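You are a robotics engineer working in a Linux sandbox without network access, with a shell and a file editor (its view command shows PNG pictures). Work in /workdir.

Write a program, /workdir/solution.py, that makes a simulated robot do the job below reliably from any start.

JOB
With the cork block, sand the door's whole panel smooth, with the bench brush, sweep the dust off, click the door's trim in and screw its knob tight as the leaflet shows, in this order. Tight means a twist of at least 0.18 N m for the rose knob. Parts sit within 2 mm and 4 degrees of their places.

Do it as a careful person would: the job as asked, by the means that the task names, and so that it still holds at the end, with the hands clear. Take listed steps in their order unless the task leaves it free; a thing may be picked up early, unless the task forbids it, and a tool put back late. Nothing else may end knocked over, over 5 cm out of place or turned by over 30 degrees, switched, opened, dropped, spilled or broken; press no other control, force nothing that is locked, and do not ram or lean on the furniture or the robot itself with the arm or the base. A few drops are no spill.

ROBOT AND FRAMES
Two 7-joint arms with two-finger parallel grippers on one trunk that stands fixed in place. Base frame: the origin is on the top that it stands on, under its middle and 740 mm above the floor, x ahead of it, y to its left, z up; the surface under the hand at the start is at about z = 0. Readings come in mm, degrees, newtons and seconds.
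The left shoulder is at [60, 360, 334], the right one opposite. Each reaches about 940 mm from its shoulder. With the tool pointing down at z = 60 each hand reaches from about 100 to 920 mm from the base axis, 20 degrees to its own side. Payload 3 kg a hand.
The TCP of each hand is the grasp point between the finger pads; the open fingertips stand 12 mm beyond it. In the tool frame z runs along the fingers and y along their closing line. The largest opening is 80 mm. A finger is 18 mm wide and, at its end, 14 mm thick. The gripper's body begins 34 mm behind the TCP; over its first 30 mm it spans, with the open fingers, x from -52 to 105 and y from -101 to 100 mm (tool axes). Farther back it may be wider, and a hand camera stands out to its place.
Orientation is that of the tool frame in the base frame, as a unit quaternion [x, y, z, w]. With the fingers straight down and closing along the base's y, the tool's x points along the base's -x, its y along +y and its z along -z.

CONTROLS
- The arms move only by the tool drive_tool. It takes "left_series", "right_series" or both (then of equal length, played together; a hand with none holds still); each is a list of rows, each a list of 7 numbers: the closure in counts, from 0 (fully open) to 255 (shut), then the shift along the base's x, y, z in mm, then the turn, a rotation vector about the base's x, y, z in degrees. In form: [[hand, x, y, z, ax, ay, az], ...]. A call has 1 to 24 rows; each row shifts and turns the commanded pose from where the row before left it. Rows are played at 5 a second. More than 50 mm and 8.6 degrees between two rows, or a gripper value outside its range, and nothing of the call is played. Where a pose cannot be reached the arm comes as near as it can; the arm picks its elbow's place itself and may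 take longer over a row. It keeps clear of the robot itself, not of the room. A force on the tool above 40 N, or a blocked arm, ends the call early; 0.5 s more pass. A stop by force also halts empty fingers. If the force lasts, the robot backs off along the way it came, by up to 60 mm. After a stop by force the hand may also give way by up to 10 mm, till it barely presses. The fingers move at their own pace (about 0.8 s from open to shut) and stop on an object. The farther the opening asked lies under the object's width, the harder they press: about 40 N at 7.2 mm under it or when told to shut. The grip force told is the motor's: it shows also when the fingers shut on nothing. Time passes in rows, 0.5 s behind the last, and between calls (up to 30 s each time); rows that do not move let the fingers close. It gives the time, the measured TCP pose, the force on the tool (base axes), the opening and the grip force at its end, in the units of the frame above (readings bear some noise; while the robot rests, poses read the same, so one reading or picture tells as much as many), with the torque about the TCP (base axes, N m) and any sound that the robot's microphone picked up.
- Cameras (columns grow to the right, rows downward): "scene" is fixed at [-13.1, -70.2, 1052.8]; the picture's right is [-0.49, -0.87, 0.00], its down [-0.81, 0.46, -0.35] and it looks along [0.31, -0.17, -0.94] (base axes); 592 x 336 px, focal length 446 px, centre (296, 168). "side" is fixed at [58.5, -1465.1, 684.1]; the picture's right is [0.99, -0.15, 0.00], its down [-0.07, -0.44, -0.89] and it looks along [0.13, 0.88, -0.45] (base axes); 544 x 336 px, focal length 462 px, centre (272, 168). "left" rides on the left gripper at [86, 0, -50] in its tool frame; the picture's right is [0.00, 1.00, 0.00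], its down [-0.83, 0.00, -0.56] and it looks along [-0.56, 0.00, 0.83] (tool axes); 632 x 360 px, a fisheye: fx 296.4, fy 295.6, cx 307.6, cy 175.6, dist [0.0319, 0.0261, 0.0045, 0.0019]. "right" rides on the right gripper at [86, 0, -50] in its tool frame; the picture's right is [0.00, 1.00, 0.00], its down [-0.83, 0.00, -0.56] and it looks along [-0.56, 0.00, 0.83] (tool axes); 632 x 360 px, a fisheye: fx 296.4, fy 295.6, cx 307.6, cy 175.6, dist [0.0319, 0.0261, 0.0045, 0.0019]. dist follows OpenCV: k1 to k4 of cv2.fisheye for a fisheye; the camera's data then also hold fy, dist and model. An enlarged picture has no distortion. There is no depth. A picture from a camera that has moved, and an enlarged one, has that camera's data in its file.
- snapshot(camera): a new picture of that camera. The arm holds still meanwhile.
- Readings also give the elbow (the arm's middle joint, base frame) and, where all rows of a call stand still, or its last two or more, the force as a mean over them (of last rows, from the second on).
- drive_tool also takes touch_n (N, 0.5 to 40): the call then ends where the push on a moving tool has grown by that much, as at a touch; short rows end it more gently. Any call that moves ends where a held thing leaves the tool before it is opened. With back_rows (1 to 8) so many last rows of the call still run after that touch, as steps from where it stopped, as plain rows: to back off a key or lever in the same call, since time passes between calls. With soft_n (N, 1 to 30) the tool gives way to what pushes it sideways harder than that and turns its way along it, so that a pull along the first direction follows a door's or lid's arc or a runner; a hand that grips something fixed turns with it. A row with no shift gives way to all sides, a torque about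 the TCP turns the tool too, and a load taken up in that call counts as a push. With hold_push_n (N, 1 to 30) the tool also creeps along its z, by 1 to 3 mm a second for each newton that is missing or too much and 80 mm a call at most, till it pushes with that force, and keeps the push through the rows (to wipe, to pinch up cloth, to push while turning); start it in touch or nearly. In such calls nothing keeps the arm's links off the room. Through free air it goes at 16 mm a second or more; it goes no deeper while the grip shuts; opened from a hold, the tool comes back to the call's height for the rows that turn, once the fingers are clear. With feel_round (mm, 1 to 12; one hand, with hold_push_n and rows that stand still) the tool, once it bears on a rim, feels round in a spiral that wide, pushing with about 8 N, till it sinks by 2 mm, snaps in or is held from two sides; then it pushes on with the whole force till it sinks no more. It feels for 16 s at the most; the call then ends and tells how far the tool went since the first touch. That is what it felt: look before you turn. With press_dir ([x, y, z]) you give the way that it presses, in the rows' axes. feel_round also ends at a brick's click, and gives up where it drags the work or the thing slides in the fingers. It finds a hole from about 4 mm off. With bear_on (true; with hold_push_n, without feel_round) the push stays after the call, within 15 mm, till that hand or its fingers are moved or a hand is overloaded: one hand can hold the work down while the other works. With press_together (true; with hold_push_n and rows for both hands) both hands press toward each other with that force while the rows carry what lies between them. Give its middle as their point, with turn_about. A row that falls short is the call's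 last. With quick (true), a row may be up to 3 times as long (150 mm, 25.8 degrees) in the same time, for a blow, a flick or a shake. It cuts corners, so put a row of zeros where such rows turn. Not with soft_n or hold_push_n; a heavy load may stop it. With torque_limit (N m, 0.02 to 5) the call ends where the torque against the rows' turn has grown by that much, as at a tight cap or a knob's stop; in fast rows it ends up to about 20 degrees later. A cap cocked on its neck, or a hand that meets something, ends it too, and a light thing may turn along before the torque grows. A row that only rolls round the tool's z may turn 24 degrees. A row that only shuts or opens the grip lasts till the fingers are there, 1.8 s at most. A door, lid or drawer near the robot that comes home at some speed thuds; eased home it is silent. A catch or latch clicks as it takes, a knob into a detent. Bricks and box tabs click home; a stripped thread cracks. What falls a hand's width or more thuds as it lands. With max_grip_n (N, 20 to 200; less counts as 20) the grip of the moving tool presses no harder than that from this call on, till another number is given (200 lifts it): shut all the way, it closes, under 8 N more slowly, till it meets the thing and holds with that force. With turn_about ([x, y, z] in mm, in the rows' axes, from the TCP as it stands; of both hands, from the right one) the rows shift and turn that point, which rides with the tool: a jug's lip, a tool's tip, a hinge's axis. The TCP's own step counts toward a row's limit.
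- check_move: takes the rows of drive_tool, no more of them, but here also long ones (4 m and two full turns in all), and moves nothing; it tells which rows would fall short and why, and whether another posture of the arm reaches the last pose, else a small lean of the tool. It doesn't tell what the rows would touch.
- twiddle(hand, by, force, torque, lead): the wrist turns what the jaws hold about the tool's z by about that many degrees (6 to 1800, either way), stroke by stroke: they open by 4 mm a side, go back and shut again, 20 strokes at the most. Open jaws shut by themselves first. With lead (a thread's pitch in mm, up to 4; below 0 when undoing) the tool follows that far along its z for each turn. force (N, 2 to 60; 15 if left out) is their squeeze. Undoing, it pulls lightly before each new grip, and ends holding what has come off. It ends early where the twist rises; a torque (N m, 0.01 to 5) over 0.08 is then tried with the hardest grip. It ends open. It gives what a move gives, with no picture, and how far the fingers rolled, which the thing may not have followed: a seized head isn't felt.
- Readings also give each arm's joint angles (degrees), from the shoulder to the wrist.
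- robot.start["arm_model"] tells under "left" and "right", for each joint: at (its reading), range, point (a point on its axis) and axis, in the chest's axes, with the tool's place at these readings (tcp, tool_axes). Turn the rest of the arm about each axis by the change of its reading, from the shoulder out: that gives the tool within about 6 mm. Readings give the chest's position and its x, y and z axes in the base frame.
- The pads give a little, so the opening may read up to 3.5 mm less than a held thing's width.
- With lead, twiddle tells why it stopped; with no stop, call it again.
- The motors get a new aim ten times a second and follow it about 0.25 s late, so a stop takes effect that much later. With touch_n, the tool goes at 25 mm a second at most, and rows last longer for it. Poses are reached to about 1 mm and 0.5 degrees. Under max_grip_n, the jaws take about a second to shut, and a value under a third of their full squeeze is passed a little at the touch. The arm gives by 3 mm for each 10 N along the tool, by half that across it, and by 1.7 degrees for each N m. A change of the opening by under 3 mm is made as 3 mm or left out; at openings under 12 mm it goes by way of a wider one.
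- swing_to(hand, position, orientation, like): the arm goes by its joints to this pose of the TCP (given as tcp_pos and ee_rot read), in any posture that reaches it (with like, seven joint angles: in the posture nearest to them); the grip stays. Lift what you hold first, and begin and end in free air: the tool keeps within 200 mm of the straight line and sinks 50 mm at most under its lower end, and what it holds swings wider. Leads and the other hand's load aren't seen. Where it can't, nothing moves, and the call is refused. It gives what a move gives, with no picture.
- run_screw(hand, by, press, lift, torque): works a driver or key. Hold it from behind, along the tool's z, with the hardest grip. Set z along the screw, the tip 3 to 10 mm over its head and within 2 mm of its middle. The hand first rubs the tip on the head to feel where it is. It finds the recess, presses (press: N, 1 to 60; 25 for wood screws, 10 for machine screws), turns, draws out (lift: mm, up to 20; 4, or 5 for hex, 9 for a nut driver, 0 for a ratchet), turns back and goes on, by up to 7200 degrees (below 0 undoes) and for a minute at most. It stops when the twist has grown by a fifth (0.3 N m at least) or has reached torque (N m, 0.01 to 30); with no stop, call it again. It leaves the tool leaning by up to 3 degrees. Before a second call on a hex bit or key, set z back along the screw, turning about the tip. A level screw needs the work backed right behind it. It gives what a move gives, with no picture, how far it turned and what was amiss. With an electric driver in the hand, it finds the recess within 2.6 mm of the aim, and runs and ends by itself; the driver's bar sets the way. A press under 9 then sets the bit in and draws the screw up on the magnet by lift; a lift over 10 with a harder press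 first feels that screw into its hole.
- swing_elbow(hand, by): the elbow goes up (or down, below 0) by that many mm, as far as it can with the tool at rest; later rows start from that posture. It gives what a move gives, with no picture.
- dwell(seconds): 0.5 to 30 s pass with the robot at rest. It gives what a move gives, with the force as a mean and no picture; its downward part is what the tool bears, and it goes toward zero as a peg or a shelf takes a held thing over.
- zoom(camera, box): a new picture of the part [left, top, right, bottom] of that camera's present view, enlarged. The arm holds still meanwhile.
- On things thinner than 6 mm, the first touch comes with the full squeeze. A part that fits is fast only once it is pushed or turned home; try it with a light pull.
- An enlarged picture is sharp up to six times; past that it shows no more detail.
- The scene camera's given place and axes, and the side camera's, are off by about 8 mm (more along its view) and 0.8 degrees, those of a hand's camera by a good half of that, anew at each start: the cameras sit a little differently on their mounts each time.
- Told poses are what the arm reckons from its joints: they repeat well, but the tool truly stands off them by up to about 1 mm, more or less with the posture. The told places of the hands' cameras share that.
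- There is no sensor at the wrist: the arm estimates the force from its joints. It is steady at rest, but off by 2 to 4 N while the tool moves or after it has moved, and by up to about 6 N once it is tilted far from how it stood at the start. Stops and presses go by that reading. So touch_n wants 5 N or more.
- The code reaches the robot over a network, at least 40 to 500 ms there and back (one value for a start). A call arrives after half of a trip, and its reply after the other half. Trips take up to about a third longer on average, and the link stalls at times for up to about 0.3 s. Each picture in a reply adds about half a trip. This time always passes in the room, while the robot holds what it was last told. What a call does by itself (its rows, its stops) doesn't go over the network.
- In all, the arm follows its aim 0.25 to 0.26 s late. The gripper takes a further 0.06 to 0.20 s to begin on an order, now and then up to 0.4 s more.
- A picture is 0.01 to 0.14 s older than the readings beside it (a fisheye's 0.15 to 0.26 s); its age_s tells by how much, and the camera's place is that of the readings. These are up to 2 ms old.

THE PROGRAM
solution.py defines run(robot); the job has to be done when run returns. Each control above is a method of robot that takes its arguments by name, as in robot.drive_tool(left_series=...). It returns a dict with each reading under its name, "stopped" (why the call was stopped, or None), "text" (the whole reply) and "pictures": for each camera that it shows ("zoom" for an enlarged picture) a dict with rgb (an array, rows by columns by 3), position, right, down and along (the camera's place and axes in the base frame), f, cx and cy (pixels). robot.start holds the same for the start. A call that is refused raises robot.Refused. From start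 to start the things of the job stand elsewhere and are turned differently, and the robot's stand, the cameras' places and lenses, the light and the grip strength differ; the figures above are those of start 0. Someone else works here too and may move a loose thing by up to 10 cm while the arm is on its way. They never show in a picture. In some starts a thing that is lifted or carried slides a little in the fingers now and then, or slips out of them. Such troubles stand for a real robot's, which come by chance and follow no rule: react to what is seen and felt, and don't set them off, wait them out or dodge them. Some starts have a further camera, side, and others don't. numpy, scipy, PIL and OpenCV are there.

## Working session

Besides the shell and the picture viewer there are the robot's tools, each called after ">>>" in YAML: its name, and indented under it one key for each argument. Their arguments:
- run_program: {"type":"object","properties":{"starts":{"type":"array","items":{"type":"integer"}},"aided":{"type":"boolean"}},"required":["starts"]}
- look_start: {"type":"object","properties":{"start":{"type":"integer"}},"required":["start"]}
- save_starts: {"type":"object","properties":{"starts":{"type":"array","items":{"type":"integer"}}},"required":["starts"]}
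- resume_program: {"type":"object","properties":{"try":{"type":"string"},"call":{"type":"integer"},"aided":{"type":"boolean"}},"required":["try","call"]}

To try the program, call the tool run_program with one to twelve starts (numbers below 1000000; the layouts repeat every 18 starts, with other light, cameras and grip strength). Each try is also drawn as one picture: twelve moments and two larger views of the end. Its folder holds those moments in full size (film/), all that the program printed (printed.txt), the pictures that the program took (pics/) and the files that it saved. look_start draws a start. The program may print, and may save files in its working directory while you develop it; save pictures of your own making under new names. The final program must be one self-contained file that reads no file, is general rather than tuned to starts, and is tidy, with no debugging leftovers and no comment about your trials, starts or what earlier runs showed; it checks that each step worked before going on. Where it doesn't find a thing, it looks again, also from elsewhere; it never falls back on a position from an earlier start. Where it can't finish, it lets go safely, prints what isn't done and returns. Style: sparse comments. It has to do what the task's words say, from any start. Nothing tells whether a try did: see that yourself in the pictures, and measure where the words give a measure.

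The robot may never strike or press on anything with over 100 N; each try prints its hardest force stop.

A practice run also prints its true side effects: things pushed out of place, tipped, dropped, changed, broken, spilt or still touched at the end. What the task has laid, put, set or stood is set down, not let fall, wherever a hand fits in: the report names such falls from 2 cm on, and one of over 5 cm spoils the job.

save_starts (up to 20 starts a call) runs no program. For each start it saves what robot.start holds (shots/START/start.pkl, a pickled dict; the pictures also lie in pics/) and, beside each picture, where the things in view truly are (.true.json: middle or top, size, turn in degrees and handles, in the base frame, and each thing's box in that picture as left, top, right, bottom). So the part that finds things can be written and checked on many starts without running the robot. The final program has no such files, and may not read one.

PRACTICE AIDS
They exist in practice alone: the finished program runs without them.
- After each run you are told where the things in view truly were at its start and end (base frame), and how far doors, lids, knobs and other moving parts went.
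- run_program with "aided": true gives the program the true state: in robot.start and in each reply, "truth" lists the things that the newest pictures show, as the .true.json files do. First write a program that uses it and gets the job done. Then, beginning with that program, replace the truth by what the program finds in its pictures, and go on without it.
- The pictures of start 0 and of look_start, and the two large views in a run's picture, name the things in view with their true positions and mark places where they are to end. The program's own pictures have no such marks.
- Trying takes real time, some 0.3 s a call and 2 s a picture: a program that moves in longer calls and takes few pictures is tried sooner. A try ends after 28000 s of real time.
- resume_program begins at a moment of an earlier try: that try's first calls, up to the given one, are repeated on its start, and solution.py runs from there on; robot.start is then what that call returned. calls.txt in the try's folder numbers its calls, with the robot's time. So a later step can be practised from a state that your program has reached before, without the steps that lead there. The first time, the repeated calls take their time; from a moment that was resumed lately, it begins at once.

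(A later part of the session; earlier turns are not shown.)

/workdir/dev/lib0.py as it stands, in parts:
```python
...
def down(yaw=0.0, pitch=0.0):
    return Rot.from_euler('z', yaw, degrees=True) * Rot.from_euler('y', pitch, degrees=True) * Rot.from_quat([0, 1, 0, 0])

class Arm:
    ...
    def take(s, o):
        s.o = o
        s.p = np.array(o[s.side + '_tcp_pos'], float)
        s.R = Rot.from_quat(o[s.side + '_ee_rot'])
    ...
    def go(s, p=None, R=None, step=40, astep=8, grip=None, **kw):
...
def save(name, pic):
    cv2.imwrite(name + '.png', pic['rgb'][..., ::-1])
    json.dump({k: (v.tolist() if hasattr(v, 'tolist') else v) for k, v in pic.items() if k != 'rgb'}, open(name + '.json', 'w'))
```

View /workdir/dev/m1.png

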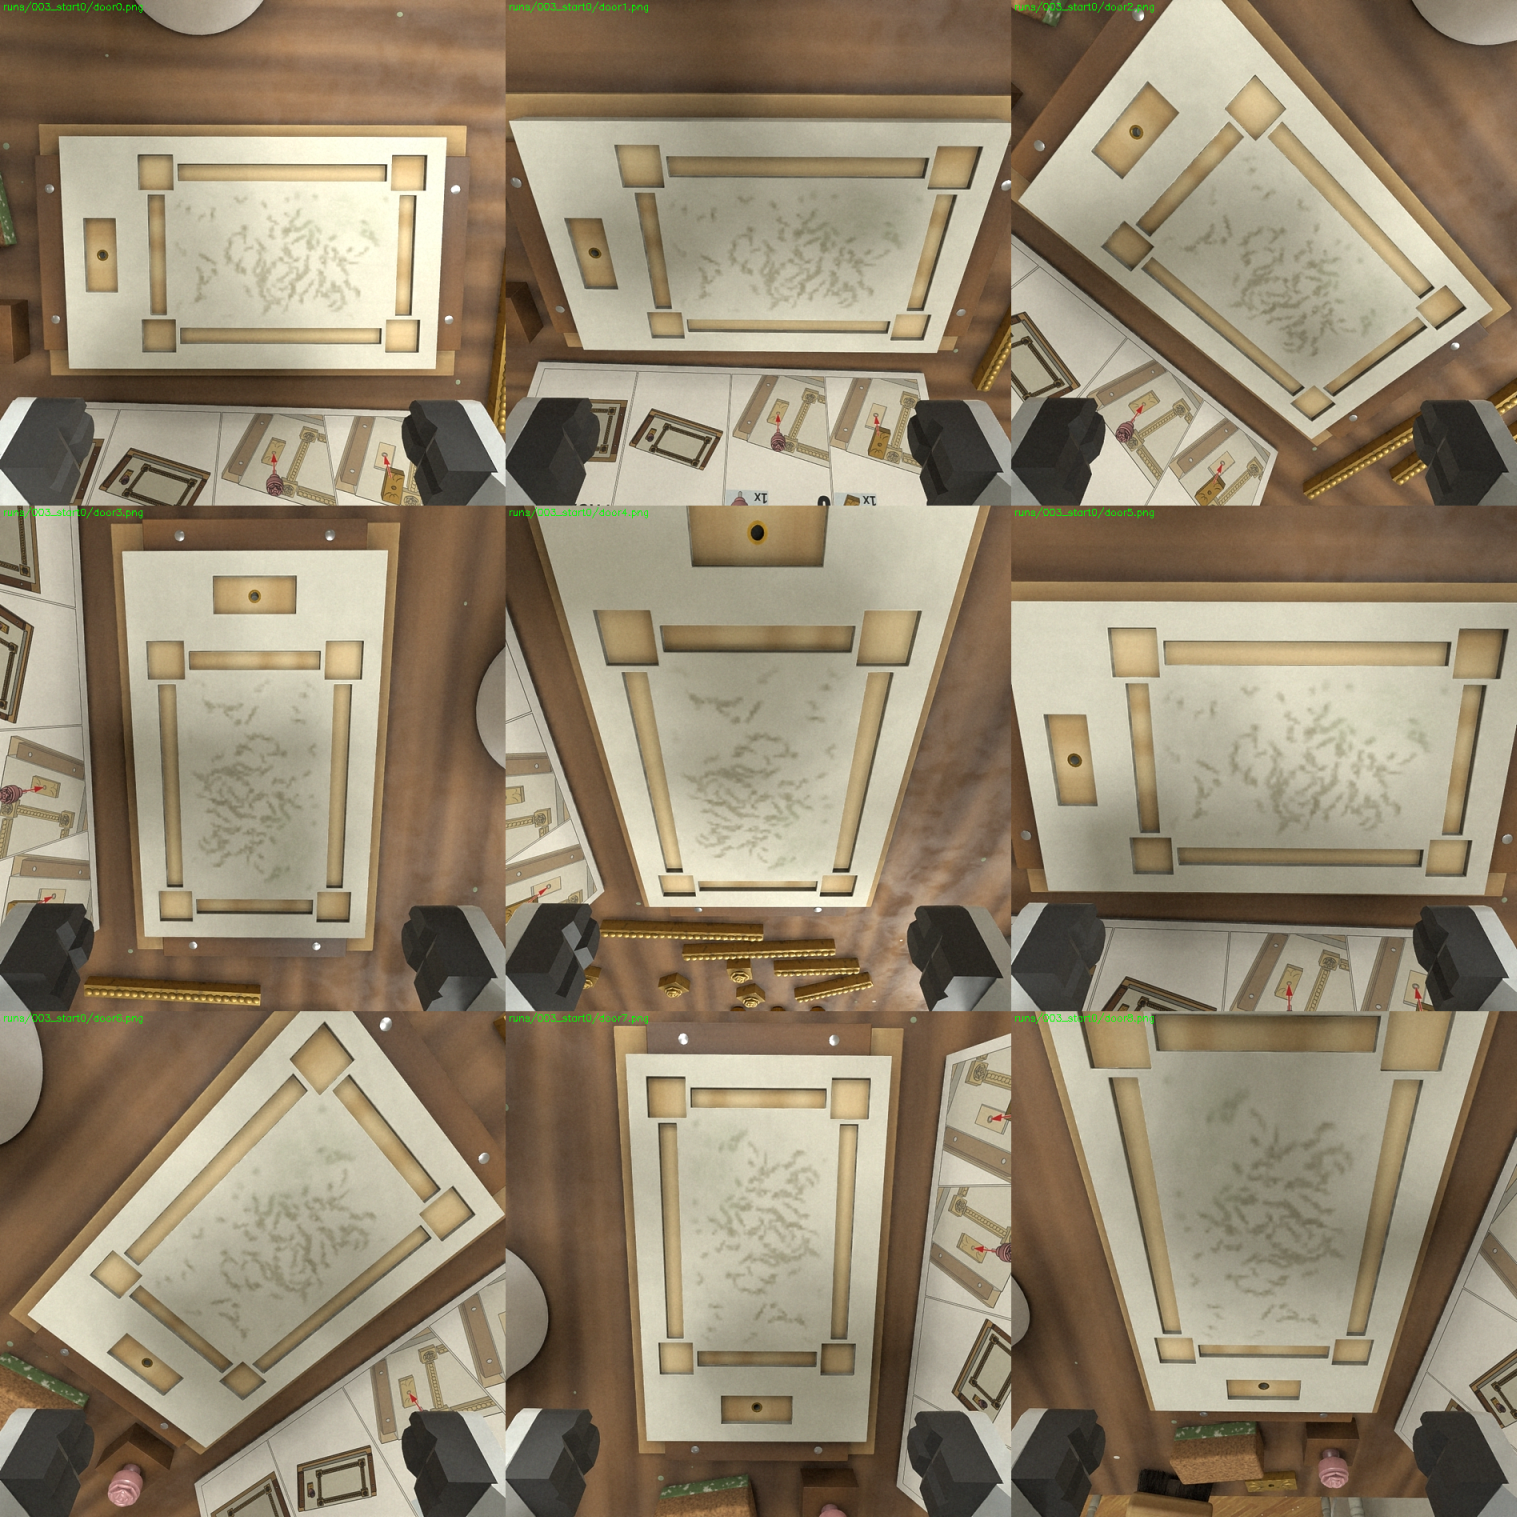

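View /workdir/dev/m2.png

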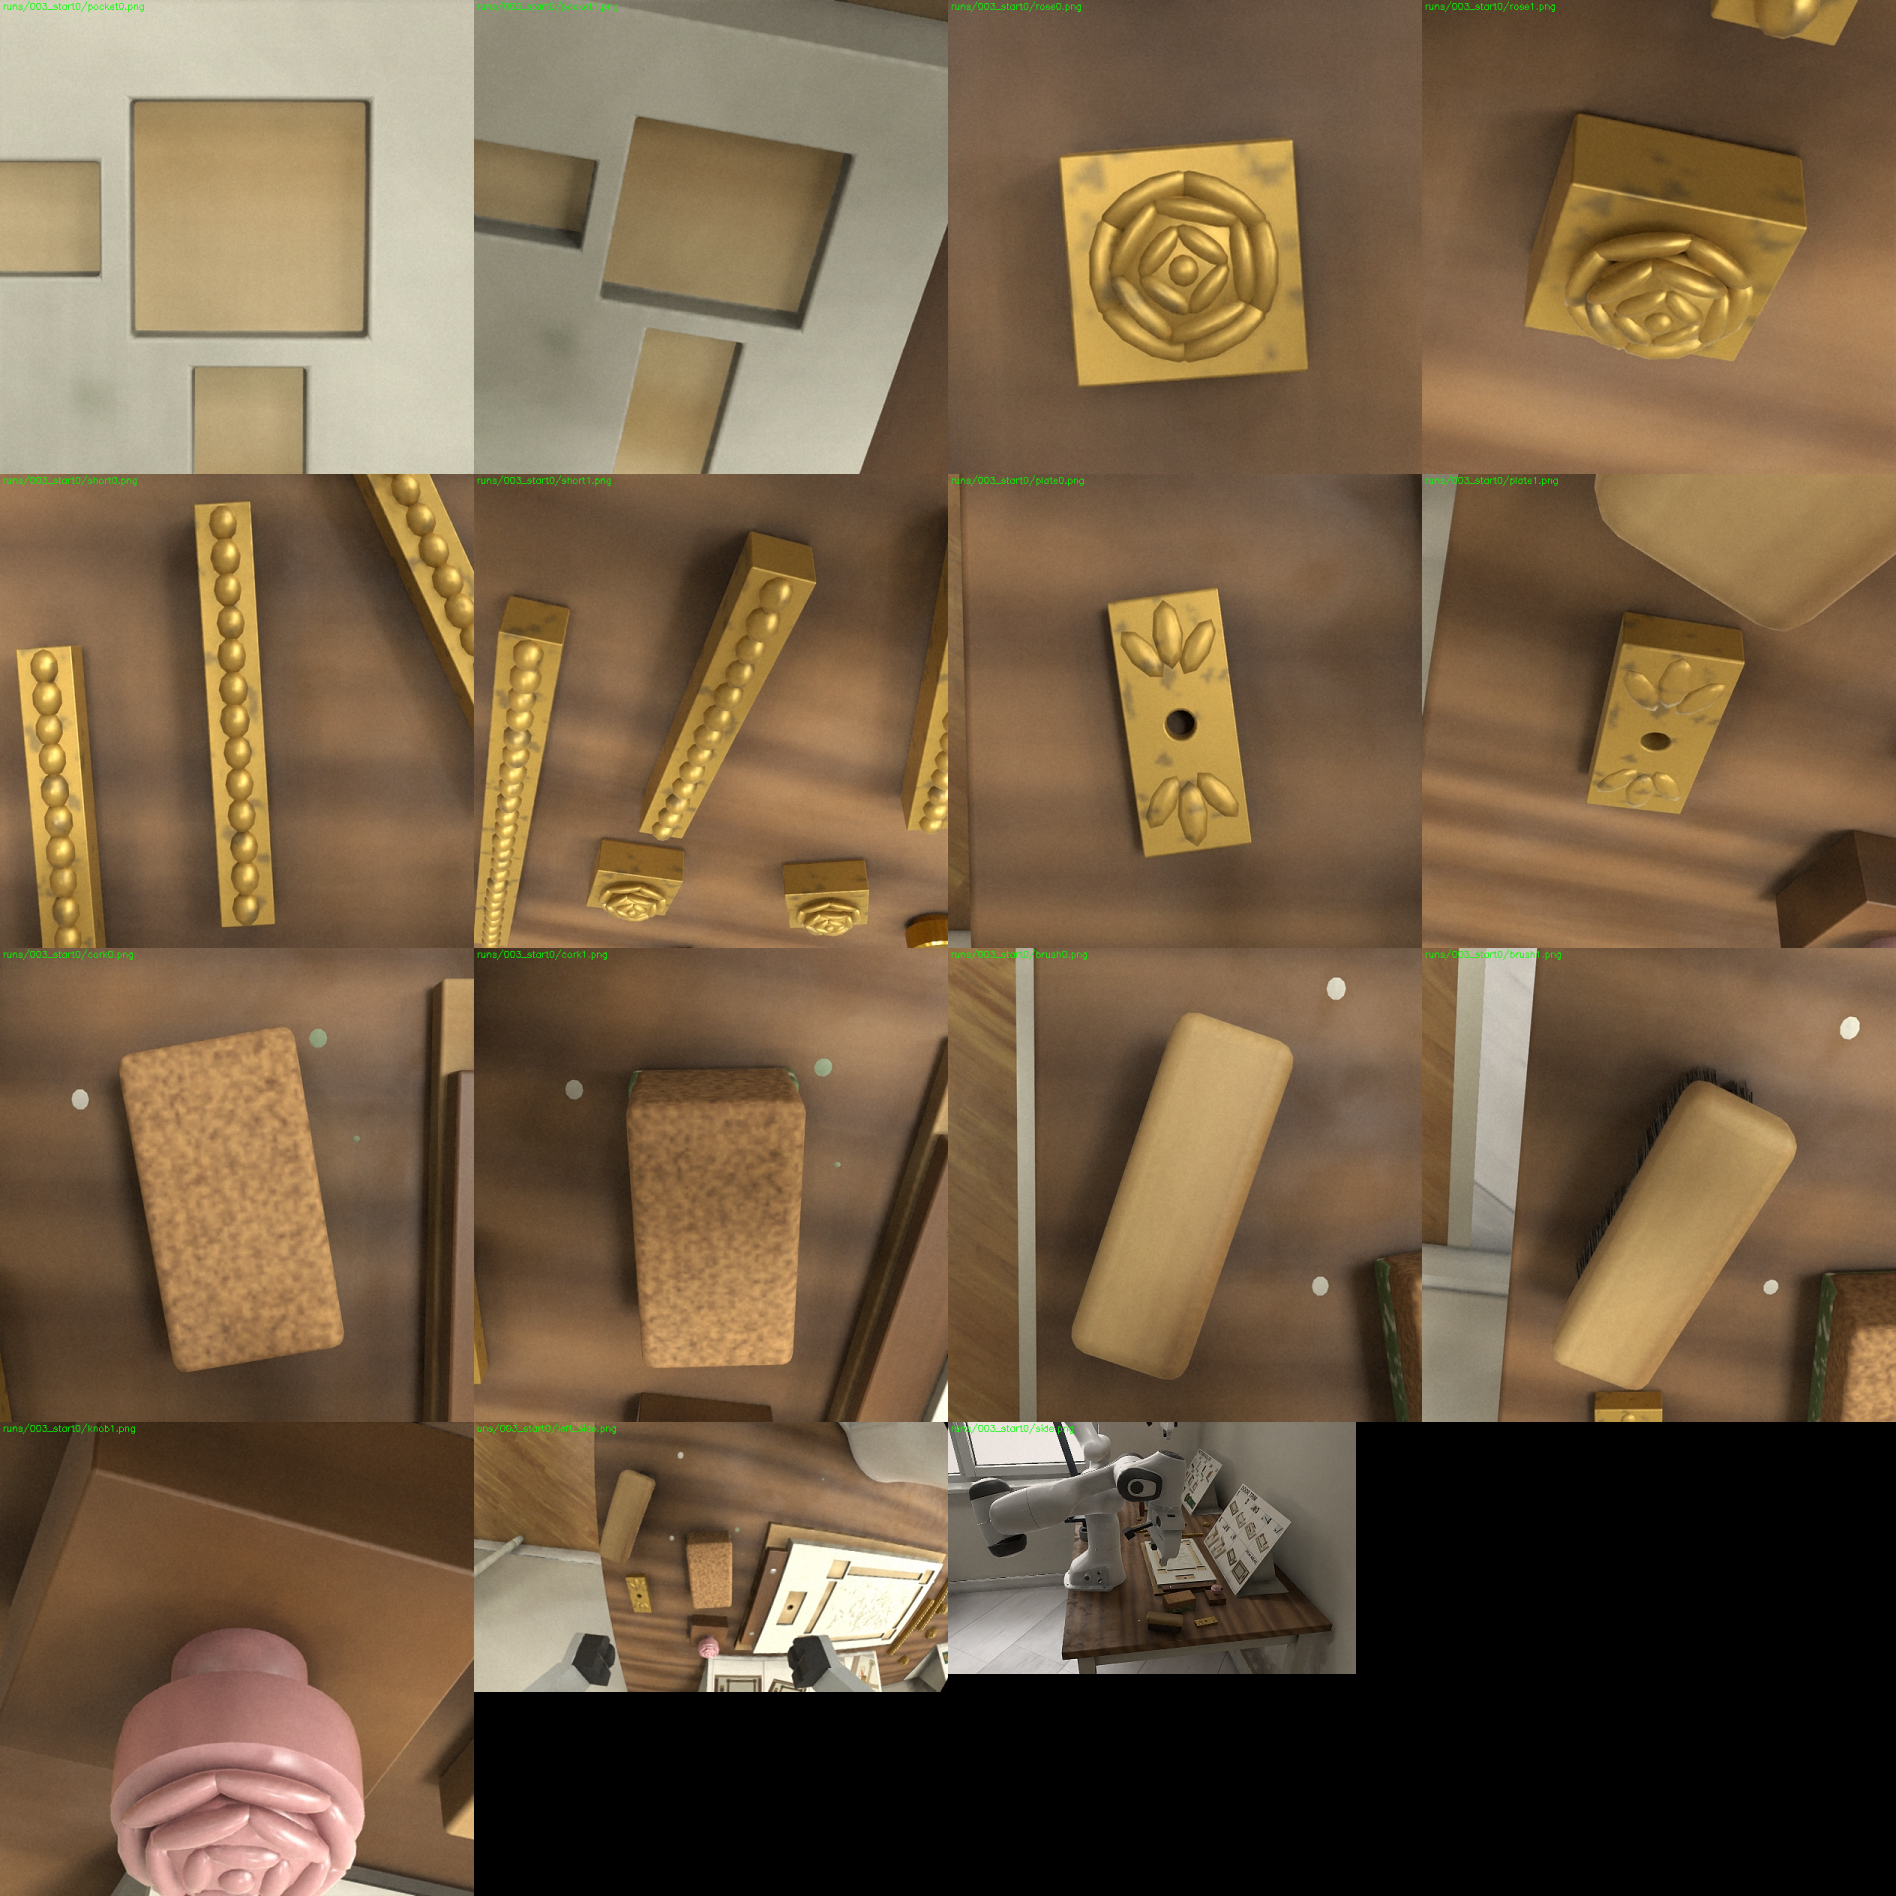

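```bash
cd /workdir; cat > dev/kin.py <<'E'
import numpy as np, pickle
from scipy.spatial.transform import Rotation as Rot
def rodr(a, t):
    K = np.array([[0, -a[2], a[1]], [a[2], 0, -a[0]], [-a[1], a[0], 0]])
    return np.eye(3) + np.sin(t) * K + (1 - np.cos(t)) * K @ K
class Kin:
    def __init__(s, start, side):
        m = start['arm_model'][side]; c = np.array(start['chest position'])
        s.at = np.array(m['at']); s.range = np.array(m['range'])
        s.pt = np.array(m['point']) + c; s.ax = np.array(m['axis']); s.ax /= np.linalg.norm(s.ax, axis=1)[:, None]
        s.tcp = np.array(m['tcp']) + c; s.R = Rot.from_matrix(np.array(m['tool_axes']).T).as_matrix()
    def fk(s, q):
        R, t = np.eye(3), np.zeros(3); P, A = [], []
        for i in range(7):
            P.append(R @ s.pt[i] + t); A.append(R @ s.ax[i])
            M = rodr(s.ax[i], np.radians(q[i] - s.at[i]))
            t = t + R @ (s.pt[i] - M @ s.pt[i]); R = R @ M
        return R @ s.tcp + t, R @ s.R, np.array(P), np.array(A)
    def ik(s, p, R, q7, seed):
        q = np.array(seed, float); q[6] = q7
        for _ in range(60):
            x, M, P, A = s.fk(q)
            e = np.r_[(p - x) / 300, Rot.from_matrix(R @ M.T).as_rotvec()]
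            if np.abs(e).max() < 1e-4: return q
            J = np.r_[np.cross(A, x - P).T / 300, A.T][:, :6]
            d = np.linalg.solve(J.T @ J + 1e-4 * np.eye(6), J.T @ e)
            q[:6] += np.degrees(d * min(1, 0.3 / np.abs(d).max()))
        return None
E
python3 - <<'E'
import sys; sys.path.insert(0,'dev')
from kin import *; from lib0 import down
np.set_printoptions(precision=0,suppress=True,linewidth=150)
k=Kin(pickle.load(open('shots/0/start.pkl','rb')),'right')
print(k.fk([-40.5, -50.1, 50.2, 172.9, 45.8, 55.1, -123.6])[0])
for p in [(263,-394,45),(263,-394,130),(263,-174,45),(335,-284,60),(335,-450,70),(170,-580,30),(160,20,15),(407,-394,45),(560,130,15)]:
    p=np.array(p,float); rad=np.degrees(np.arctan2(p[1]+360,p[0]-60)); print(p,rad)
    for psi in (0,15,30,45,60,75,90,105):
        q=k.ik(p,down().as_matrix(),rad+psi,[rad+45,-30,-60,160,-45,60,0])
        if q is not None: print('   ',psi,q,'elbow',k.fk(q)[2][3])
E
```

```text
[ 336. -369.  195.]
[ 263. -394.   45.] -9.508085600460927
    0 [ -9.   3.  -0. 186.  -0. -10. -10.] elbow [ 160. -377.  645.]
    15 [-150.   -5.  133.  185.  -23.  -10.    5.] elbow [ 164. -371.  643.]
    30 [ 37.   9. -61. 183. -45. -11.  20.] elbow [ 173. -366.  640.]
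    45 [ 37.  12. -64. 180. -63. -12.  35.] elbow [ 186. -358.  635.]
    60 [  55.  -40. -106.  177. -103.   39.   50.] elbow [   1. -585.  563.]
    75 [ 126.   -8. -161.  173. -101.    3.   65.] elbow [ 152. -442.  636.]
    90 [ 174.  -10. -205.  169. -112.   -4.   80.] elbow [ 183. -409.  633.]
    105 [  -1.   12.  -27.  166. -123.   -6.   95.] elbow [ 194. -401.  629.]
[ 263. -394.  130.] -9.508085600460927
    0 [-10. -42.  -0. 191.  -0.  31. -10.] elbow [ -89. -335.  624.]
    15 [ -2. -42. -24. 190. -30.  33.   5.] elbow [ -99. -388.  618.]
    30 [ 12. -48. -51. 187. -57.  44.  20.] elbow [-122. -464.  584.]
    105 [  77. -214.  -76.  169.  -61.  219.   95.] elbow [ 173. -219.   62.]
[ 263. -174.   45.] 42.49766354864735
    0 [ 42.   6.  -0. 175.  -0.  -2.  42.] elbow [ 147. -281.  639.]
    15 [ 41.   7.  -5. 175. -22.  -2.  57.] elbow [ 155. -288.  638.]
    30 [ 212.   -8. -182.  173.  -42.   -0.   72.] elbow [ 166. -297.  636.]
    45 [ 187.   -9. -162.  170.  -62.    3.   87.] elbow [ 183. -318.  633.]
    105 [  80.   25.  -51.  155. -114.  -21.  147.] elbow [ 155. -194.  599.]
[ 335. -284.   60.] 15.448863299568238
    0 [ 15.   2.   0. 175.  -0.   3.  15.] elbow [ 152. -335.  646.]
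    15 [ 162.   -3. -154.  174.  -22.    4.   30.] elbow [ 157. -353.  646.]
    30 [ 136.   -5. -134.  172.  -43.    6.   45.] elbow [ 164. -377.  643.]
    45 [ 114.  -12. -117.  169.  -64.   12.   60.] elbow [ 169. -425.  635.]
[ 335. -450.   70.] -18.121860247901356
    0 [-18.  -0.   0. 175.  -0.   6. -18.] elbow [ 136. -385.  651.]
    15 [ 64.  -3. -90. 174. -22.   7.  -3.] elbow [ 129. -408.  650.]
    30 [  70.   -7. -101.  172.  -44.   10.   12.] elbow [ 117. -437.  646.]
    45 [  65.  -17. -102.  169.  -66.   18.   27.] elbow [  88. -491.  632.]
[ 170. -580.   30.] -63.43494882292201
    0 [-63.  11.  -0. 179.  -0.  -9. -63.] elbow [ 122. -484.  629.]
    15 [-52.  11. -18. 178. -21.  -9. -48.] elbow [ 126. -485.  629.]
    30 [ 135.  -13. -210.  176.  -41.  -10.  -33.] elbow [ 130. -488.  626.]
    45 [ 138.  -15. -217.  173.  -60.  -10.  -18.] elbow [ 135. -493.  622.]
    60 [   9.  -55. -112.  170. -104.   51.   -3.] elbow [-200. -478.  492.]
    75 [ 100.  -14. -184.  166.  -95.   -1.   12.] elbow [  81. -514.  621.]
    90 [ 125.  -17. -206.  162. -107.   -8.   27.] elbow [ 124. -515.  614.]
    105 [ 126.  -18. -205.  159. -120.   -9.   42.] elbow [ 131. -519.  610.]
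[160.  20.  15.] 75.25643716352927
    0 [ 75.  21.   0. 154.  -0.   5.  75.] elbow [ 109. -174.  598.]
    15 [ 246.  -22. -175.  153.  -20.    5.   90.] elbow [ 133. -181.  597.]
    30 [ 233.  -23. -167.  151.  -40.    8.  105.] elbow [ 162. -190.  594.]
    45 [ 213.  -27. -150.  149.  -61.   15.  120.] elbow [ 212. -212.  582.]
[ 407. -394.   45.] -5.5961325430212
    0 [ -6.  12.   0. 163.  -0.   5.  -6.] elbow [ 203. -374.  627.]
    15 [ 159.  -12. -170.  163.  -21.    6.    9.] elbow [ 201. -399.  626.]
    30 [ 140.  -14. -156.  161.  -41.    9.   24.] elbow [ 196. -430.  622.]
    45 [ 115.  -20. -135.  158.  -62.   16.   39.] elbow [ 181. -485.  610.]
    105 [ 229.  -52. -246.  142. -100.  -47.   99.] elbow [ 294. -207.  503.]
[560. 130.  15.] 44.421274434392245
    0 [ 224.  -52. -180.   87.   -0.   40.   44.] elbow [ 275. -150.  462.]
    15 [ 206.  -56. -157.   86.  -28.   44.   59.] elbow [ 321. -200.  449.]
    30 [ 184.  -72. -125.   83.  -65.   60.   74.] elbow [ 370. -272.  384.]
```

```bash
cd /workdir; cat >> dev/kin.py <<'E'

def unit(v): return v / np.linalg.norm(v, axis=-1, keepdims=True)
def allik(k, p, R, q7):
    """analytic, nominal Franka"""
    S = k.pt[0]
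    z = R[:, 2]
    t = np.radians(q7)
    u = -np.cos(t) * R[:, 0] + np.sin(t) * R[:, 1]
    W = p - 207.3 * z - 88 * u
    d = np.linalg.norm(W - S); a, b = np.hypot(316, 82.5), np.hypot(384, 82.5)
    c = (a * a + b * b - d * d) / (2 * a * b)
    if abs(c) > 1: return []
    q4 = np.pi - np.arccos(c) + np.arctan2(82.5, 316) + np.arctan2(82.5, 384)
    L = 384 + 316 * np.cos(q4) + 82.5 * np.sin(q4)
    v = W - S; A, B = v @ u, v @ z; h = np.hypot(A, B)
    if abs(L) > h: return []
    out = []
    for sg in (1, -1):
        th = np.arctan2(B, A) + sg * np.arccos(L / h)
        a5 = np.cos(th) * u + np.sin(th) * z
        n = unit(v - L * a5)
        E = W - 384 * a5 - 82.5 * n
        a4 = np.cross(a5, n)
        a3 = rodr(a4, -q4) @ a5
        a6 = np.cross(u, z)
        for s2 in (1, -1):
            q2 = s2 * np.arccos(a3[2]); q1 = np.arctan2(s2 * a3[1], s2 * a3[0])
            a2 = np.array([-np.sin(q1), np.cos(q1), 0])
            q3 = np.arctan2(np.cross(a2, a4) @ a3, a2 @ a4)
            q5 = np.arctan2(np.cross(a4, a6) @ a5, a4 @ a6)
            q6 = np.arctan2(np.cross(a5, z) @ a6, a5 @ z)
            out.append((np.degrees([q1, q2, q3, q4, q5, q6, t]), E))
    return out
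E
python3 - <<'E'
import sys; sys.path.insert(0,'dev')
from kin import *; from lib0 import down
np.set_printoptions(precision=0,suppress=True,linewidth=150)
k=Kin(pickle.load(open('shots/0/start.pkl','rb')),'right')
x,R,P,A=k.fk([-40.5, -50.1, 50.2, 172.9, 45.8, 55.1, -123.6])
for q,E in allik(k,x,R,-123.6): print(q,E,P[3])
for p in [(263,-394,45),(263,-394,110),(263,-284,45),(335,-284,60),(335,-450,70),(170,-580,30)]:
    p=np.array(p,float); rad=np.degrees(np.arctan2(p[1]+360,p[0]-60)); print(p,rad)
    for psi in range(0,181,15):
        for q,E in allik(k,p,down().as_matrix(),rad+psi):
            m=np.minimum(q-k.range[:,0],k.range[:,1]-q)
            if m[:6].min()>0 and E[2]>250: print('   ',psi,q,'elbow',E)
E
```

```text
[ 152.   60.   43.  173. -134.   55. -124.] [ -58. -176.  577.] [ -57. -176.  577.]
[ -28.  -60. -137.  173. -134.   55. -124.] [ -58. -176.  577.] [ -57. -176.  577.]
[ 177.  169.  164.  173.  -46.  176. -124.] [ 158. -323.   25.] [ -57. -176.  577.]
[  -3. -169.  -16.  173.  -46.  176. -124.] [ 158. -323.   25.] [ -57. -176.  577.]
[ 263. -394.   45.] -9.508085600460927
    75 [163.   7. -18. 173.  79.   2.  65.] elbow [ 153. -440.  637.]
    75 [-17.  -7. 162. 173.  79.   2.  65.] elbow [ 153. -440.  637.]
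    90 [130.  13.  19. 169.  68.  -5.  80.] elbow [ 183. -408.  633.]
    90 [ -50.  -13. -161.  169.   68.   -5.   80.] elbow [ 183. -408.  633.]
    105 [135.  18.  17. 166.  57.  -6.  95.] elbow [ 194. -400.  629.]
    105 [ -45.  -18. -163.  166.   57.   -6.   95.] elbow [ 194. -400.  629.]
    120 [143.  23.  14. 163.  45.  -7. 110.] elbow [ 202. -397.  626.]
    135 [150.  26.  10. 161.  33.  -8. 125.] elbow [ 207. -394.  623.]
    150 [157.  29.   6. 159.  22.  -8. 140.] elbow [ 211. -392.  622.]
    165 [164.  30.   3. 158.  11.  -8. 155.] elbow [ 213. -389.  621.]
[ 263. -394.  110.] -9.508085600460927
    120 [128.  38.  32. 165.  47. -26. 110.] elbow [ 160. -292.  637.]
    120 [ -52.  -38. -148.  165.   47.  -26.  110.] elbow [ 160. -292.  637.]
    135 [141.  38.  21. 163.  35. -23. 125.] elbow [ 153. -320.  645.]
    135 [ -39.  -38. -159.  163.   35.  -23.  125.] elbow [ 153. -320.  645.]
    150 [152.  39.  13. 161.  23. -21. 140.] elbow [ 148. -341.  648.]
    165 [162.  40.   6. 160.  11. -20. 155.] elbow [ 146. -358.  649.]
[ 263. -284.   45.] 20.525107976632697
    75 [154.  10.  25. 171.  83.  -4.  96.] elbow [ 186. -341.  635.]
    75 [ -26.  -10. -155.  171.   83.   -4.   96.] elbow [ 186. -341.  635.]
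    90 [156.  16.  26. 168.  71.  -8. 111.] elbow [ 194. -321.  629.]
    90 [ -24.  -16. -154.  168.   71.   -8.  111.] elbow [ 194. -321.  629.]
    105 [ -15.  -21. -160.  164.   58.   -8.  126.] elbow [ 200. -316.  626.]
    180 [-159.   34.   -0.  156.   -0.   -9.  201.] elbow [ 211. -303.  618.]
[ 335. -284.   60.] 15.448863299568238
    30 [-160.   13.  -18.  172.  137.    6.   45.] elbow [ 164. -378.  643.]
    30 [ 20. -13. 162. 172. 137.   6.  45.] elbow [ 164. -378.  643.]
    45 [-150.   20.  -35.  169.  116.   12.   60.] elbow [ 169. -426.  635.]
    45 [ 30. -20. 145. 169. 116.  12.  60.] elbow [ 169. -426.  635.]
    105 [156.  45.  40. 154.  68. -29. 120.] elbow [ 205. -215.  588.]
    105 [ -24.  -45. -140.  154.   68.  -29.  120.] elbow [ 205. -215.  588.]
    120 [ -12.  -46. -155.  150.   53.  -23.  135.] elbow [ 214. -257.  603.]
    135 [  -3.  -49. -164.  148.   39.  -20.  150.] elbow [ 220. -278.  607.]
[ 335. -450.   70.] -18.121860247901356
    30 [ -8. -16. 156. 172. 136.  10.  12.] elbow [ 117. -437.  646.]
    45 [  2. -25. 138. 169. 114.  18.  27.] elbow [  87. -492.  632.]
    120 [134.  49.  27. 150.  53. -26. 102.] elbow [ 245. -344.  603.]
    120 [ -46.  -49. -153.  150.   53.  -26.  102.] elbow [ 245. -344.  603.]
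    135 [143.  52.  18. 147.  39. -22. 117.] elbow [ 236. -370.  609.]
    135 [ -37.  -52. -162.  147.   39.  -22.  117.] elbow [ 236. -370.  609.]
    150 [150.  54.  11. 145.  26. -21. 132.] elbow [ 231. -388.  611.]
    165 [156.  55.   5. 144.  13. -20. 147.] elbow [ 227. -401.  612.]
    180 [162.  56.  -0. 143.  -0. -19. 162.] elbow [ 223. -413.  612.]
[ 170. -580.   30.] -63.43494882292201
    45 [ 22.   9.  80. 173. 120. -10. -18.] elbow [ 135. -493.  623.]
    45 [-158.   -9. -100.  173.  120.  -10.  -18.] elbow [ 135. -493.  623.]
    45 [ 156.   90. -120.  173.   60.   94.  -18.] elbow [-257. -363.  255.]
    45 [-24. -90.  60. 173.  60.  94. -18.] elbow [-257. -363.  255.]
    60 [ 45.  13.  57. 170. 104. -12.  -3.] elbow [ 144. -498.  618.]
    60 [-135.  -13. -123.  170.  104.  -12.   -3.] elbow [ 144. -498.  618.]
    60 [164.  50. -96. 170.  76.  51.  -3.] elbow [-200. -478.  493.]
    60 [-16. -50.  84. 170.  76.  51.  -3.] elbow [-200. -478.  493.]
    75 [ 41.  29.  69. 166.  95. -27.  12.] elbow [ 231. -484.  583.]
    75 [-139.  -29. -111.  166.   95.  -27.   12.] elbow [ 231. -484.  583.]
    75 [ 91.  14.   6. 166.  85.  -1.  12.] elbow [  84. -514.  621.]
    90 [ 80.  21.  21. 162.  73.  -8.  27.] elbow [ 125. -514.  614.]
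    90 [-100.  -21. -159.  162.   73.   -8.   27.] elbow [ 125. -514.  614.]
    105 [ 86.  27.  17. 159.  60.  -9.  42.] elbow [ 131. -519.  610.]
    105 [ -94.  -27. -163.  159.   60.   -9.   42.] elbow [ 131. -519.  610.]
    120 [ 93.  31.  13. 156.  48.  -9.  57.] elbow [ 135. -522.  607.]
    135 [ 99.  35.  10. 153.  36. -10.  72.] elbow [ 138. -525.  605.]
    150 [105.  38.   6. 151.  24. -10.  87.] elbow [ 140. -527.  603.]
    165 [111.  39.   3. 150.  12. -10. 102.] elbow [ 142. -528.  602.]
    180 [117.  40.  -0. 150.  -0. -10. 117.] elbow [ 144. -527.  602.]
```

```bash
cd /workdir; sed -i 's/a4 = np.cross(a5, n)/a4 = np.cross(n, a5)/' dev/kin.py
python3 - <<'E'
import sys; sys.path.insert(0,'dev')
from kin import *; from lib0 import down
np.set_printoptions(precision=0,suppress=True,linewidth=150)
k=Kin(pickle.load(open('shots/0/start.pkl','rb')),'right')
x,R,P,A=k.fk([-40.5, -50.1, 50.2, 172.9, 45.8, 55.1, -123.6])
for q,E in allik(k,x,R,-123.6)[:2]: print(q,E,P[3])
for p in [(263,-394,45),(263,-394,110),(263,-284,45),(335,-284,60),(335,-450,70),(170,-580,30)]:
    p=np.array(p,float); rad=np.degrees(np.arctan2(p[1]+360,p[0]-60)); print(p,rad)
    for psi in range(0,136,15):
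        seen=[]
        for q,E in allik(k,p,down().as_matrix(),rad+psi):
            m=np.minimum(q-k.range[:,0],k.range[:,1]-q)
            if m[:6].min()>0 and E[2]>250 and abs(q[2])<130: print('   ',psi,q,'elbow',E)
E
```

```text
[ 139.   50. -130.  173.   46.   55. -124.] [ -58. -176.  577.] [ -57. -176.  577.]
[ -41.  -50.   50.  173.   46.   55. -124.] [ -58. -176.  577.] [ -57. -176.  577.]
[ 263. -394.   45.] -9.508085600460927
    75 [ -51.    8.   16.  173. -101.    2.   65.] elbow [ 153. -440.  637.]
    90 [  -6.   10.  -26.  169. -112.   -5.   80.] elbow [ 183. -408.  633.]
    105 [  -1.   12.  -28.  166. -123.   -6.   95.] elbow [ 194. -400.  629.]
    120 [  -1.   13.  -24.  163. -135.   -7.  110.] elbow [ 202. -397.  626.]
    135 [  -3.   13.  -19.  161. -147.   -8.  125.] elbow [ 207. -394.  623.]
[ 263. -394.  110.] -9.508085600460927
    120 [  76.   19. -101.  165. -133.  -26.  110.] elbow [ 160. -292.  637.]
    120 [-104.  -19.   79.  165. -133.  -26.  110.] elbow [ 160. -292.  637.]
    135 [  77.   13.  -99.  163. -145.  -23.  125.] elbow [ 153. -320.  645.]
    135 [-103.  -13.   81.  163. -145.  -23.  125.] elbow [ 153. -320.  645.]
[ 263. -284.   45.] 20.525107976632697
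    75 [ 26.   9. -28. 171. -97.  -4.  96.] elbow [ 186. -341.  635.]
    90 [  37.   12.  -37.  168. -109.   -8.  111.] elbow [ 194. -321.  629.]
    105 [  35.   13.  -33.  164. -122.   -8.  126.] elbow [ 200. -316.  626.]
    120 [  33.   14.  -27.  161. -134.   -9.  141.] elbow [ 204. -312.  623.]
    135 [  30.   14.  -21.  159. -146.   -9.  156.] elbow [ 208. -310.  621.]
[ 335. -284.   60.] 15.448863299568238
    30 [-45.   5.  47. 172. -43.   6.  45.] elbow [ 164. -378.  643.]
    45 [-67.  12.  64. 169. -64.  12.  60.] elbow [ 169. -426.  635.]
    45 [ 113.  -12. -116.  169.  -64.   12.   60.] elbow [ 169. -426.  635.]
    105 [  66.   30.  -64.  154. -112.  -29.  120.] elbow [ 205. -215.  588.]
    105 [-114.  -30.  116.  154. -112.  -29.  120.] elbow [ 205. -215.  588.]
    120 [  54.   23.  -50.  150. -127.  -23.  135.] elbow [ 214. -257.  603.]
    120 [-126.  -23.  130.  150. -127.  -23.  135.] elbow [ 214. -257.  603.]
    135 [  43.   21.  -37.  148. -141.  -20.  150.] elbow [ 220. -278.  607.]
[ 335. -450.   70.] -18.121860247901356
    15 [-117.    3.   92.  174.  -22.    7.   -3.] elbow [ 128. -407.  650.]
    15 [ 63.  -3. -88. 174. -22.   7.  -3.] elbow [ 128. -407.  650.]
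    30 [-111.    7.   80.  172.  -44.   10.   12.] elbow [ 117. -437.  646.]
    30 [  69.   -7. -100.  172.  -44.   10.   12.] elbow [ 117. -437.  646.]
    45 [-115.   17.   78.  169.  -66.   18.   27.] elbow [  87. -492.  632.]
    45 [  65.  -17. -102.  169.  -66.   18.   27.] elbow [  87. -492.  632.]
    120 [  27.   25.  -57.  150. -127.  -26.  102.] elbow [ 245. -344.  603.]
    120 [-153.  -25.  123.  150. -127.  -26.  102.] elbow [ 245. -344.  603.]
    135 [  15.   20.  -43.  147. -141.  -22.  117.] elbow [ 236. -370.  609.]
[ 170. -580.   30.] -63.43494882292201
    45 [-42.  15. -37. 173. -60. -10. -18.] elbow [ 135. -493.  623.]
    45 [ -13.  -97. -120.  173. -120.   94.  -18.] elbow [-257. -363.  255.]
    60 [-39.  17. -41. 170. -76. -12.  -3.] elbow [ 144. -498.  618.]
    60 [   9.  -54. -111.  170. -104.   51.   -3.] elbow [-200. -478.  493.]
    75 [-16.  31. -60. 166. -85. -27.  12.] elbow [ 231. -484.  583.]
    75 [164. -31. 120. 166. -85. -27.  12.] elbow [ 231. -484.  583.]
    75 [-78.  14.  -6. 166. -95.  -1.  12.] elbow [  84. -514.  621.]
    90 [ -54.   17.  -27.  162. -107.   -8.   27.] elbow [ 125. -514.  614.]
    105 [ -54.   18.  -25.  159. -120.   -9.   42.] elbow [ 131. -519.  610.]
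    120 [ -56.   19.  -22.  156. -132.   -9.   57.] elbow [ 135. -522.  607.]
    135 [ -57.   20.  -17.  153. -144.  -10.   72.] elbow [ 138. -525.  605.]
```

```bash
cd /workdir; python3 - <<'E'
import sys; sys.path.insert(0,'dev')
from kin import *; from lib0 import down
np.set_printoptions(precision=0,suppress=True,linewidth=170)
k=Kin(pickle.load(open('shots/0/start.pkl','rb')),'right')
def sv(q):
    x,M,P,A=k.fk(q); J=np.r_[np.cross(A,x-P).T/300,A.T]; return np.linalg.svd(J)[1][-1]
for p,yaw,pitch in [((335,-450,65),0,0),((335,-450,110),0,0),((325,-370,60),0,0),((325,-370,60),0,20),((325,-370,130),0,20),((335,-200,60),0,20),((173,-580,28),-4,0),((173,-580,28),-4,20),((173,-580,120),-4,20),((208,-550,28),-24,20),((208,-550,120),-24,20),((178,-587,28),28,20),((178,-587,120),28,20),((161,-609,40),29,20),((161,-609,120),29,20)]:
    p=np.array(p,float); rad=np.degrees(np.arctan2(p[1]+360,p[0]-60)); print(p,yaw,pitch)
    L=[]
    for q7 in range(-205,120,5):
        for q,E in allik(k,p,down(yaw,pitch).as_matrix(),q7):
            m=np.minimum(q-k.range[:,0],k.range[:,1]-q)
            if m.min()>2 and E[2]>350 : L.append((min(m.min(),25)+40*sv(q),q,E))
    L.sort(key=lambda t:-t[0])
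    for fam,f in (('R',lambda q:q[4]<-20 and q[5]>15),('L',lambda q:q[4]>20 and q[5]>15),('U',lambda q:abs(q[4])<=20),('A',lambda q:q[5]<=15)):
        for s,q,E in [t for t in L if f(t[1])][:1]: print('    ',fam,q,E,'%.2f'%sv(q))
E
```

```text
[ 335. -450.   65.] 0 0
     R [  48.  -82. -103.  167. -101.   79.   35.] [ -90. -649.  359.] 0.41
     L [ 80.  26. -76. 167.  76.  26. -70.] [ 167. -222.  610.] 0.17
     A [ -41.   19.   30.  145.  151.  -20. -165.] [ 217. -441.  608.] 0.20
[ 335. -450.  110.] 0 0
     R [ 45. -46. -85. 169. -75.  48.  30.] [ -41. -575.  558.] 0.31
     L [ 98.  72. -89. 168.  87.  73. -70.] [102. -50. 428.] 0.42
     A [ -60.   14.   49.  146.  155.  -27. -170.] [ 179. -443.  626.] 0.20
[ 325. -370.   60.] 0 0
     R [  59.  -82. -105.  171. -104.   79.   50.] [ -33. -672.  359.] 0.38
     L [115.  78. -75. 170. 103.  76. -55.] [ -3. -42. 377.] 0.39
     A [ -27.   18.   34.  151.  145.  -17. -140.] [ 225. -392.  614.] 0.16
[ 325. -370.   60.] 0 20
     R [  76.  -75. -101.  159.  -79.   84.   50.] [  61. -679.  402.] 0.49
     L [ 98.  60. -78. 160.  71.  69. -50.] [101. -70. 479.] 0.46
     U [-12.   3.  10. 166.  -2.  31.   0.] [ 158. -367.  645.] 0.36
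[ 325. -370.  130.] 0 20
     R [ 71. -80. -87. 160. -69.  94.  50.] [  38. -680.  395.] 0.49
     L [105.  86. -92. 159.  70.  98. -55.] [ 58. -34. 361.] 0.49
     U [  2. -14.  -5. 167.  -2.  47.   0.] [  66. -366.  660.] 0.54
[ 335. -200.   60.] 0 20
     R [ 113.  -61. -105.  152.  -66.   63.   70.] [ 246. -592.  468.] 0.52
     L [117.  58. -78. 151.  74.  75. -25.] [  6. -76. 485.] 0.49
     U [ 13.   8.  14. 158.  13.  33.  15.] [ 176. -312.  636.] 0.38
[ 173. -580.   28.] -4 0
     R [   7.  -60. -112.  170. -106.   57.    0.] [-216. -473.  466.] 0.35
     L [  51.   69.  -68.  170.  109.   65. -115.] [ 311. -169.  419.] 0.39
     A [ -57.   20.  -16.  153. -143.   -9.   75.] [ 139. -526.  603.] 0.13
[ 173. -580.   28.] -4 20
     R [  26.  -61. -107.  164.  -93.   77.   10.] [-165. -555.  467.] 0.41
     L [ 47.  58. -65. 165.  80.  48. -95.] [ 310. -199.  469.] 0.36
     U [ -4.  14. -50. 171. -20.  13. -30.] [ 185. -431.  627.] 0.17
     A [ -12.   38.  -42.  142. -156.  -25.  110.] [ 285. -464.  547.] 0.38
[ 173. -580.  120.] -4 20
     R [ 14. -78. -85. 168. -81.  99.   5.] [-219. -512.  409.] 0.40
     L [ 65.  78. -87. 169.  70.  75. -95.] [ 266. -114.  394.] 0.43
[ 208. -550.   28.] -24 20
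     R [-141.   47.   71.  163.  -78.   61.   30.] [ -87. -578.  528.] 0.37
     L [ 51.  57. -68. 163.  76.  57. -70.] [ 295. -187.  481.] 0.40
     U [-30.   9. -19. 169. -15.  21. -10.] [ 157. -447.  633.] 0.26
     A [ -47.   32.    6.  138.  161.  -30. -180.] [ 227. -530.  557.] 0.37
[ 208. -550.  120.] -24 20
     R [ 22. -78. -87. 165. -74.  97.  30.] [-196. -550.  403.] 0.44
     L [ 67.  73. -90. 166.  66.  80. -70.] [ 253. -113.  424.] 0.45
     U [-36. -17. -14. 172. -18.  44. -10.] [  37. -368.  660.] 0.47
[ 178. -587.   28.] 28 20
     R [  24.  -61. -107.  168. -106.   78.  -15.] [-171. -551.  464.] 0.38
     L [  64.   79.  -60.  167.  100.   60. -125.] [ 262. -104.  353.] 0.41
     A [   1.   37.  -53.  148. -145.  -16.   70.] [ 289. -422.  558.] 0.30
[ 178. -587.  120.] 28 20
     A [  25.   30.  -78.  150. -159.  -29.   80.] [ 252. -360.  598.] 0.30
[ 161. -609.   40.] 29 20
     R [  21.  -52. -104.  167. -102.   68.  -20.] [-156. -526.  514.] 0.35
     A [  -2.   35.  -56.  148. -147.  -16.   65.] [ 277. -436.  566.] 0.30
[ 161. -609.  120.] 29 20
     A [  20.   32.  -80.  149. -155.  -27.   70.] [ 255. -376.  595.] 0.31
```

```bash
cd /workdir; (cat dev/lib0.py; grep -v '^import\|^from' dev/kin.py) > solution.py; cat >> solution.py <<'E'
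np.set_printoptions(precision=1, suppress=True, linewidth=170)
def run(robot):
    a = Arm(robot, 'right'); l = Arm(robot, 'left'); k = Kin(robot.start, 'right')
    o = l.go([420, 380, 380])
    def rep(t, p, R):
        print(t, p, 'err', a.p - p, '%.1f' % np.degrees((a.R * R.inv()).magnitude()), a.o['right_joint angles'], 'E', a.o['right_elbow'], 'F', a.o['right_contact_force'], a.o['clock'])
    p = np.array([380, -480, 220.]); R = down(0, 20)
    a.go(p, R); rep('start', p, R)
    c = [(abs(E[2] - 500), q) for q7 in range(-60, 100, 3) for q, E in allik(k, p, R.as_matrix(), q7) if q[4] < -20 and q[1] < 0 and abs(q[0]) < 150 and q[5] > 15]
    q = min(c, key=lambda t: t[0])[1]; print(q)
    o = robot.swing_to(hand='right', position=p.tolist(), orientation=R.as_quat().tolist(), like=q.tolist()); a.take(o); print(o['text']); rep('swing', p, R)
    for p, yaw, pitch in [((335, -450, 150), 0, 20), ((335, -450, 110), 0, 0), ((335, -450, 70), 0, 0), ((335, -450, 110), 0, 0), ((335, -370, 100), 0, 20), ((335, -370, 60), 0, 20), ((335, -200, 60), 0, 20), ((335, -370, 60), 0, 20), ((335, -200, 60), 0, 20), ((335, -370, 60), 0, 20),
                          ((263, -394, 90), 0, 25), ((263, -394, 47), 0, 25), ((263, -394, 120), 0, 30), ((263, -284, 120), 90, 25), ((263, -284, 47), 90, 25), ((300, -284, 120), 90, 25), ((350, 0, 120), 0, 25), ((350, 0, 40), 0, 25), ((540, 90, 120), 0, 0),((180, 90, 120), 0, 0), ((350, -200, 140), 0, 25), ((350, -480, 140), 0, 25),
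                          ((173, -580, 130), -4, 35), ((173, -580, 70), -4, 20), ((173, -580, 130), -4, 35), ((300, -620, 130), 0, 20), ((520, -650, 100), 0, 0), ((335, -450, 150), 0, 20)]:
        p = np.array(p, float); R = down(yaw, pitch)
        d = p - a.p; rv = (R * a.R.inv()).as_rotvec(degrees=True)
        c = robot.check_move(right_series=[[0.0, *d.tolist(), *rv.tolist()]])
        print('   chk', c['text'].replace('\n', ' | ')[:400], [x for x in c if x not in ('text',)][:8])
        a.go(p, R); rep('go', p, R)
    a.go(p, R); rep('go', p, R)
    a.go(p, R); rep('go', p, R)
    o = robot.zoom(camera='side', box=[200, 30, 440, 270]); save('side', o['pictures']['zoom'])
E
```

```text
(no output)
```

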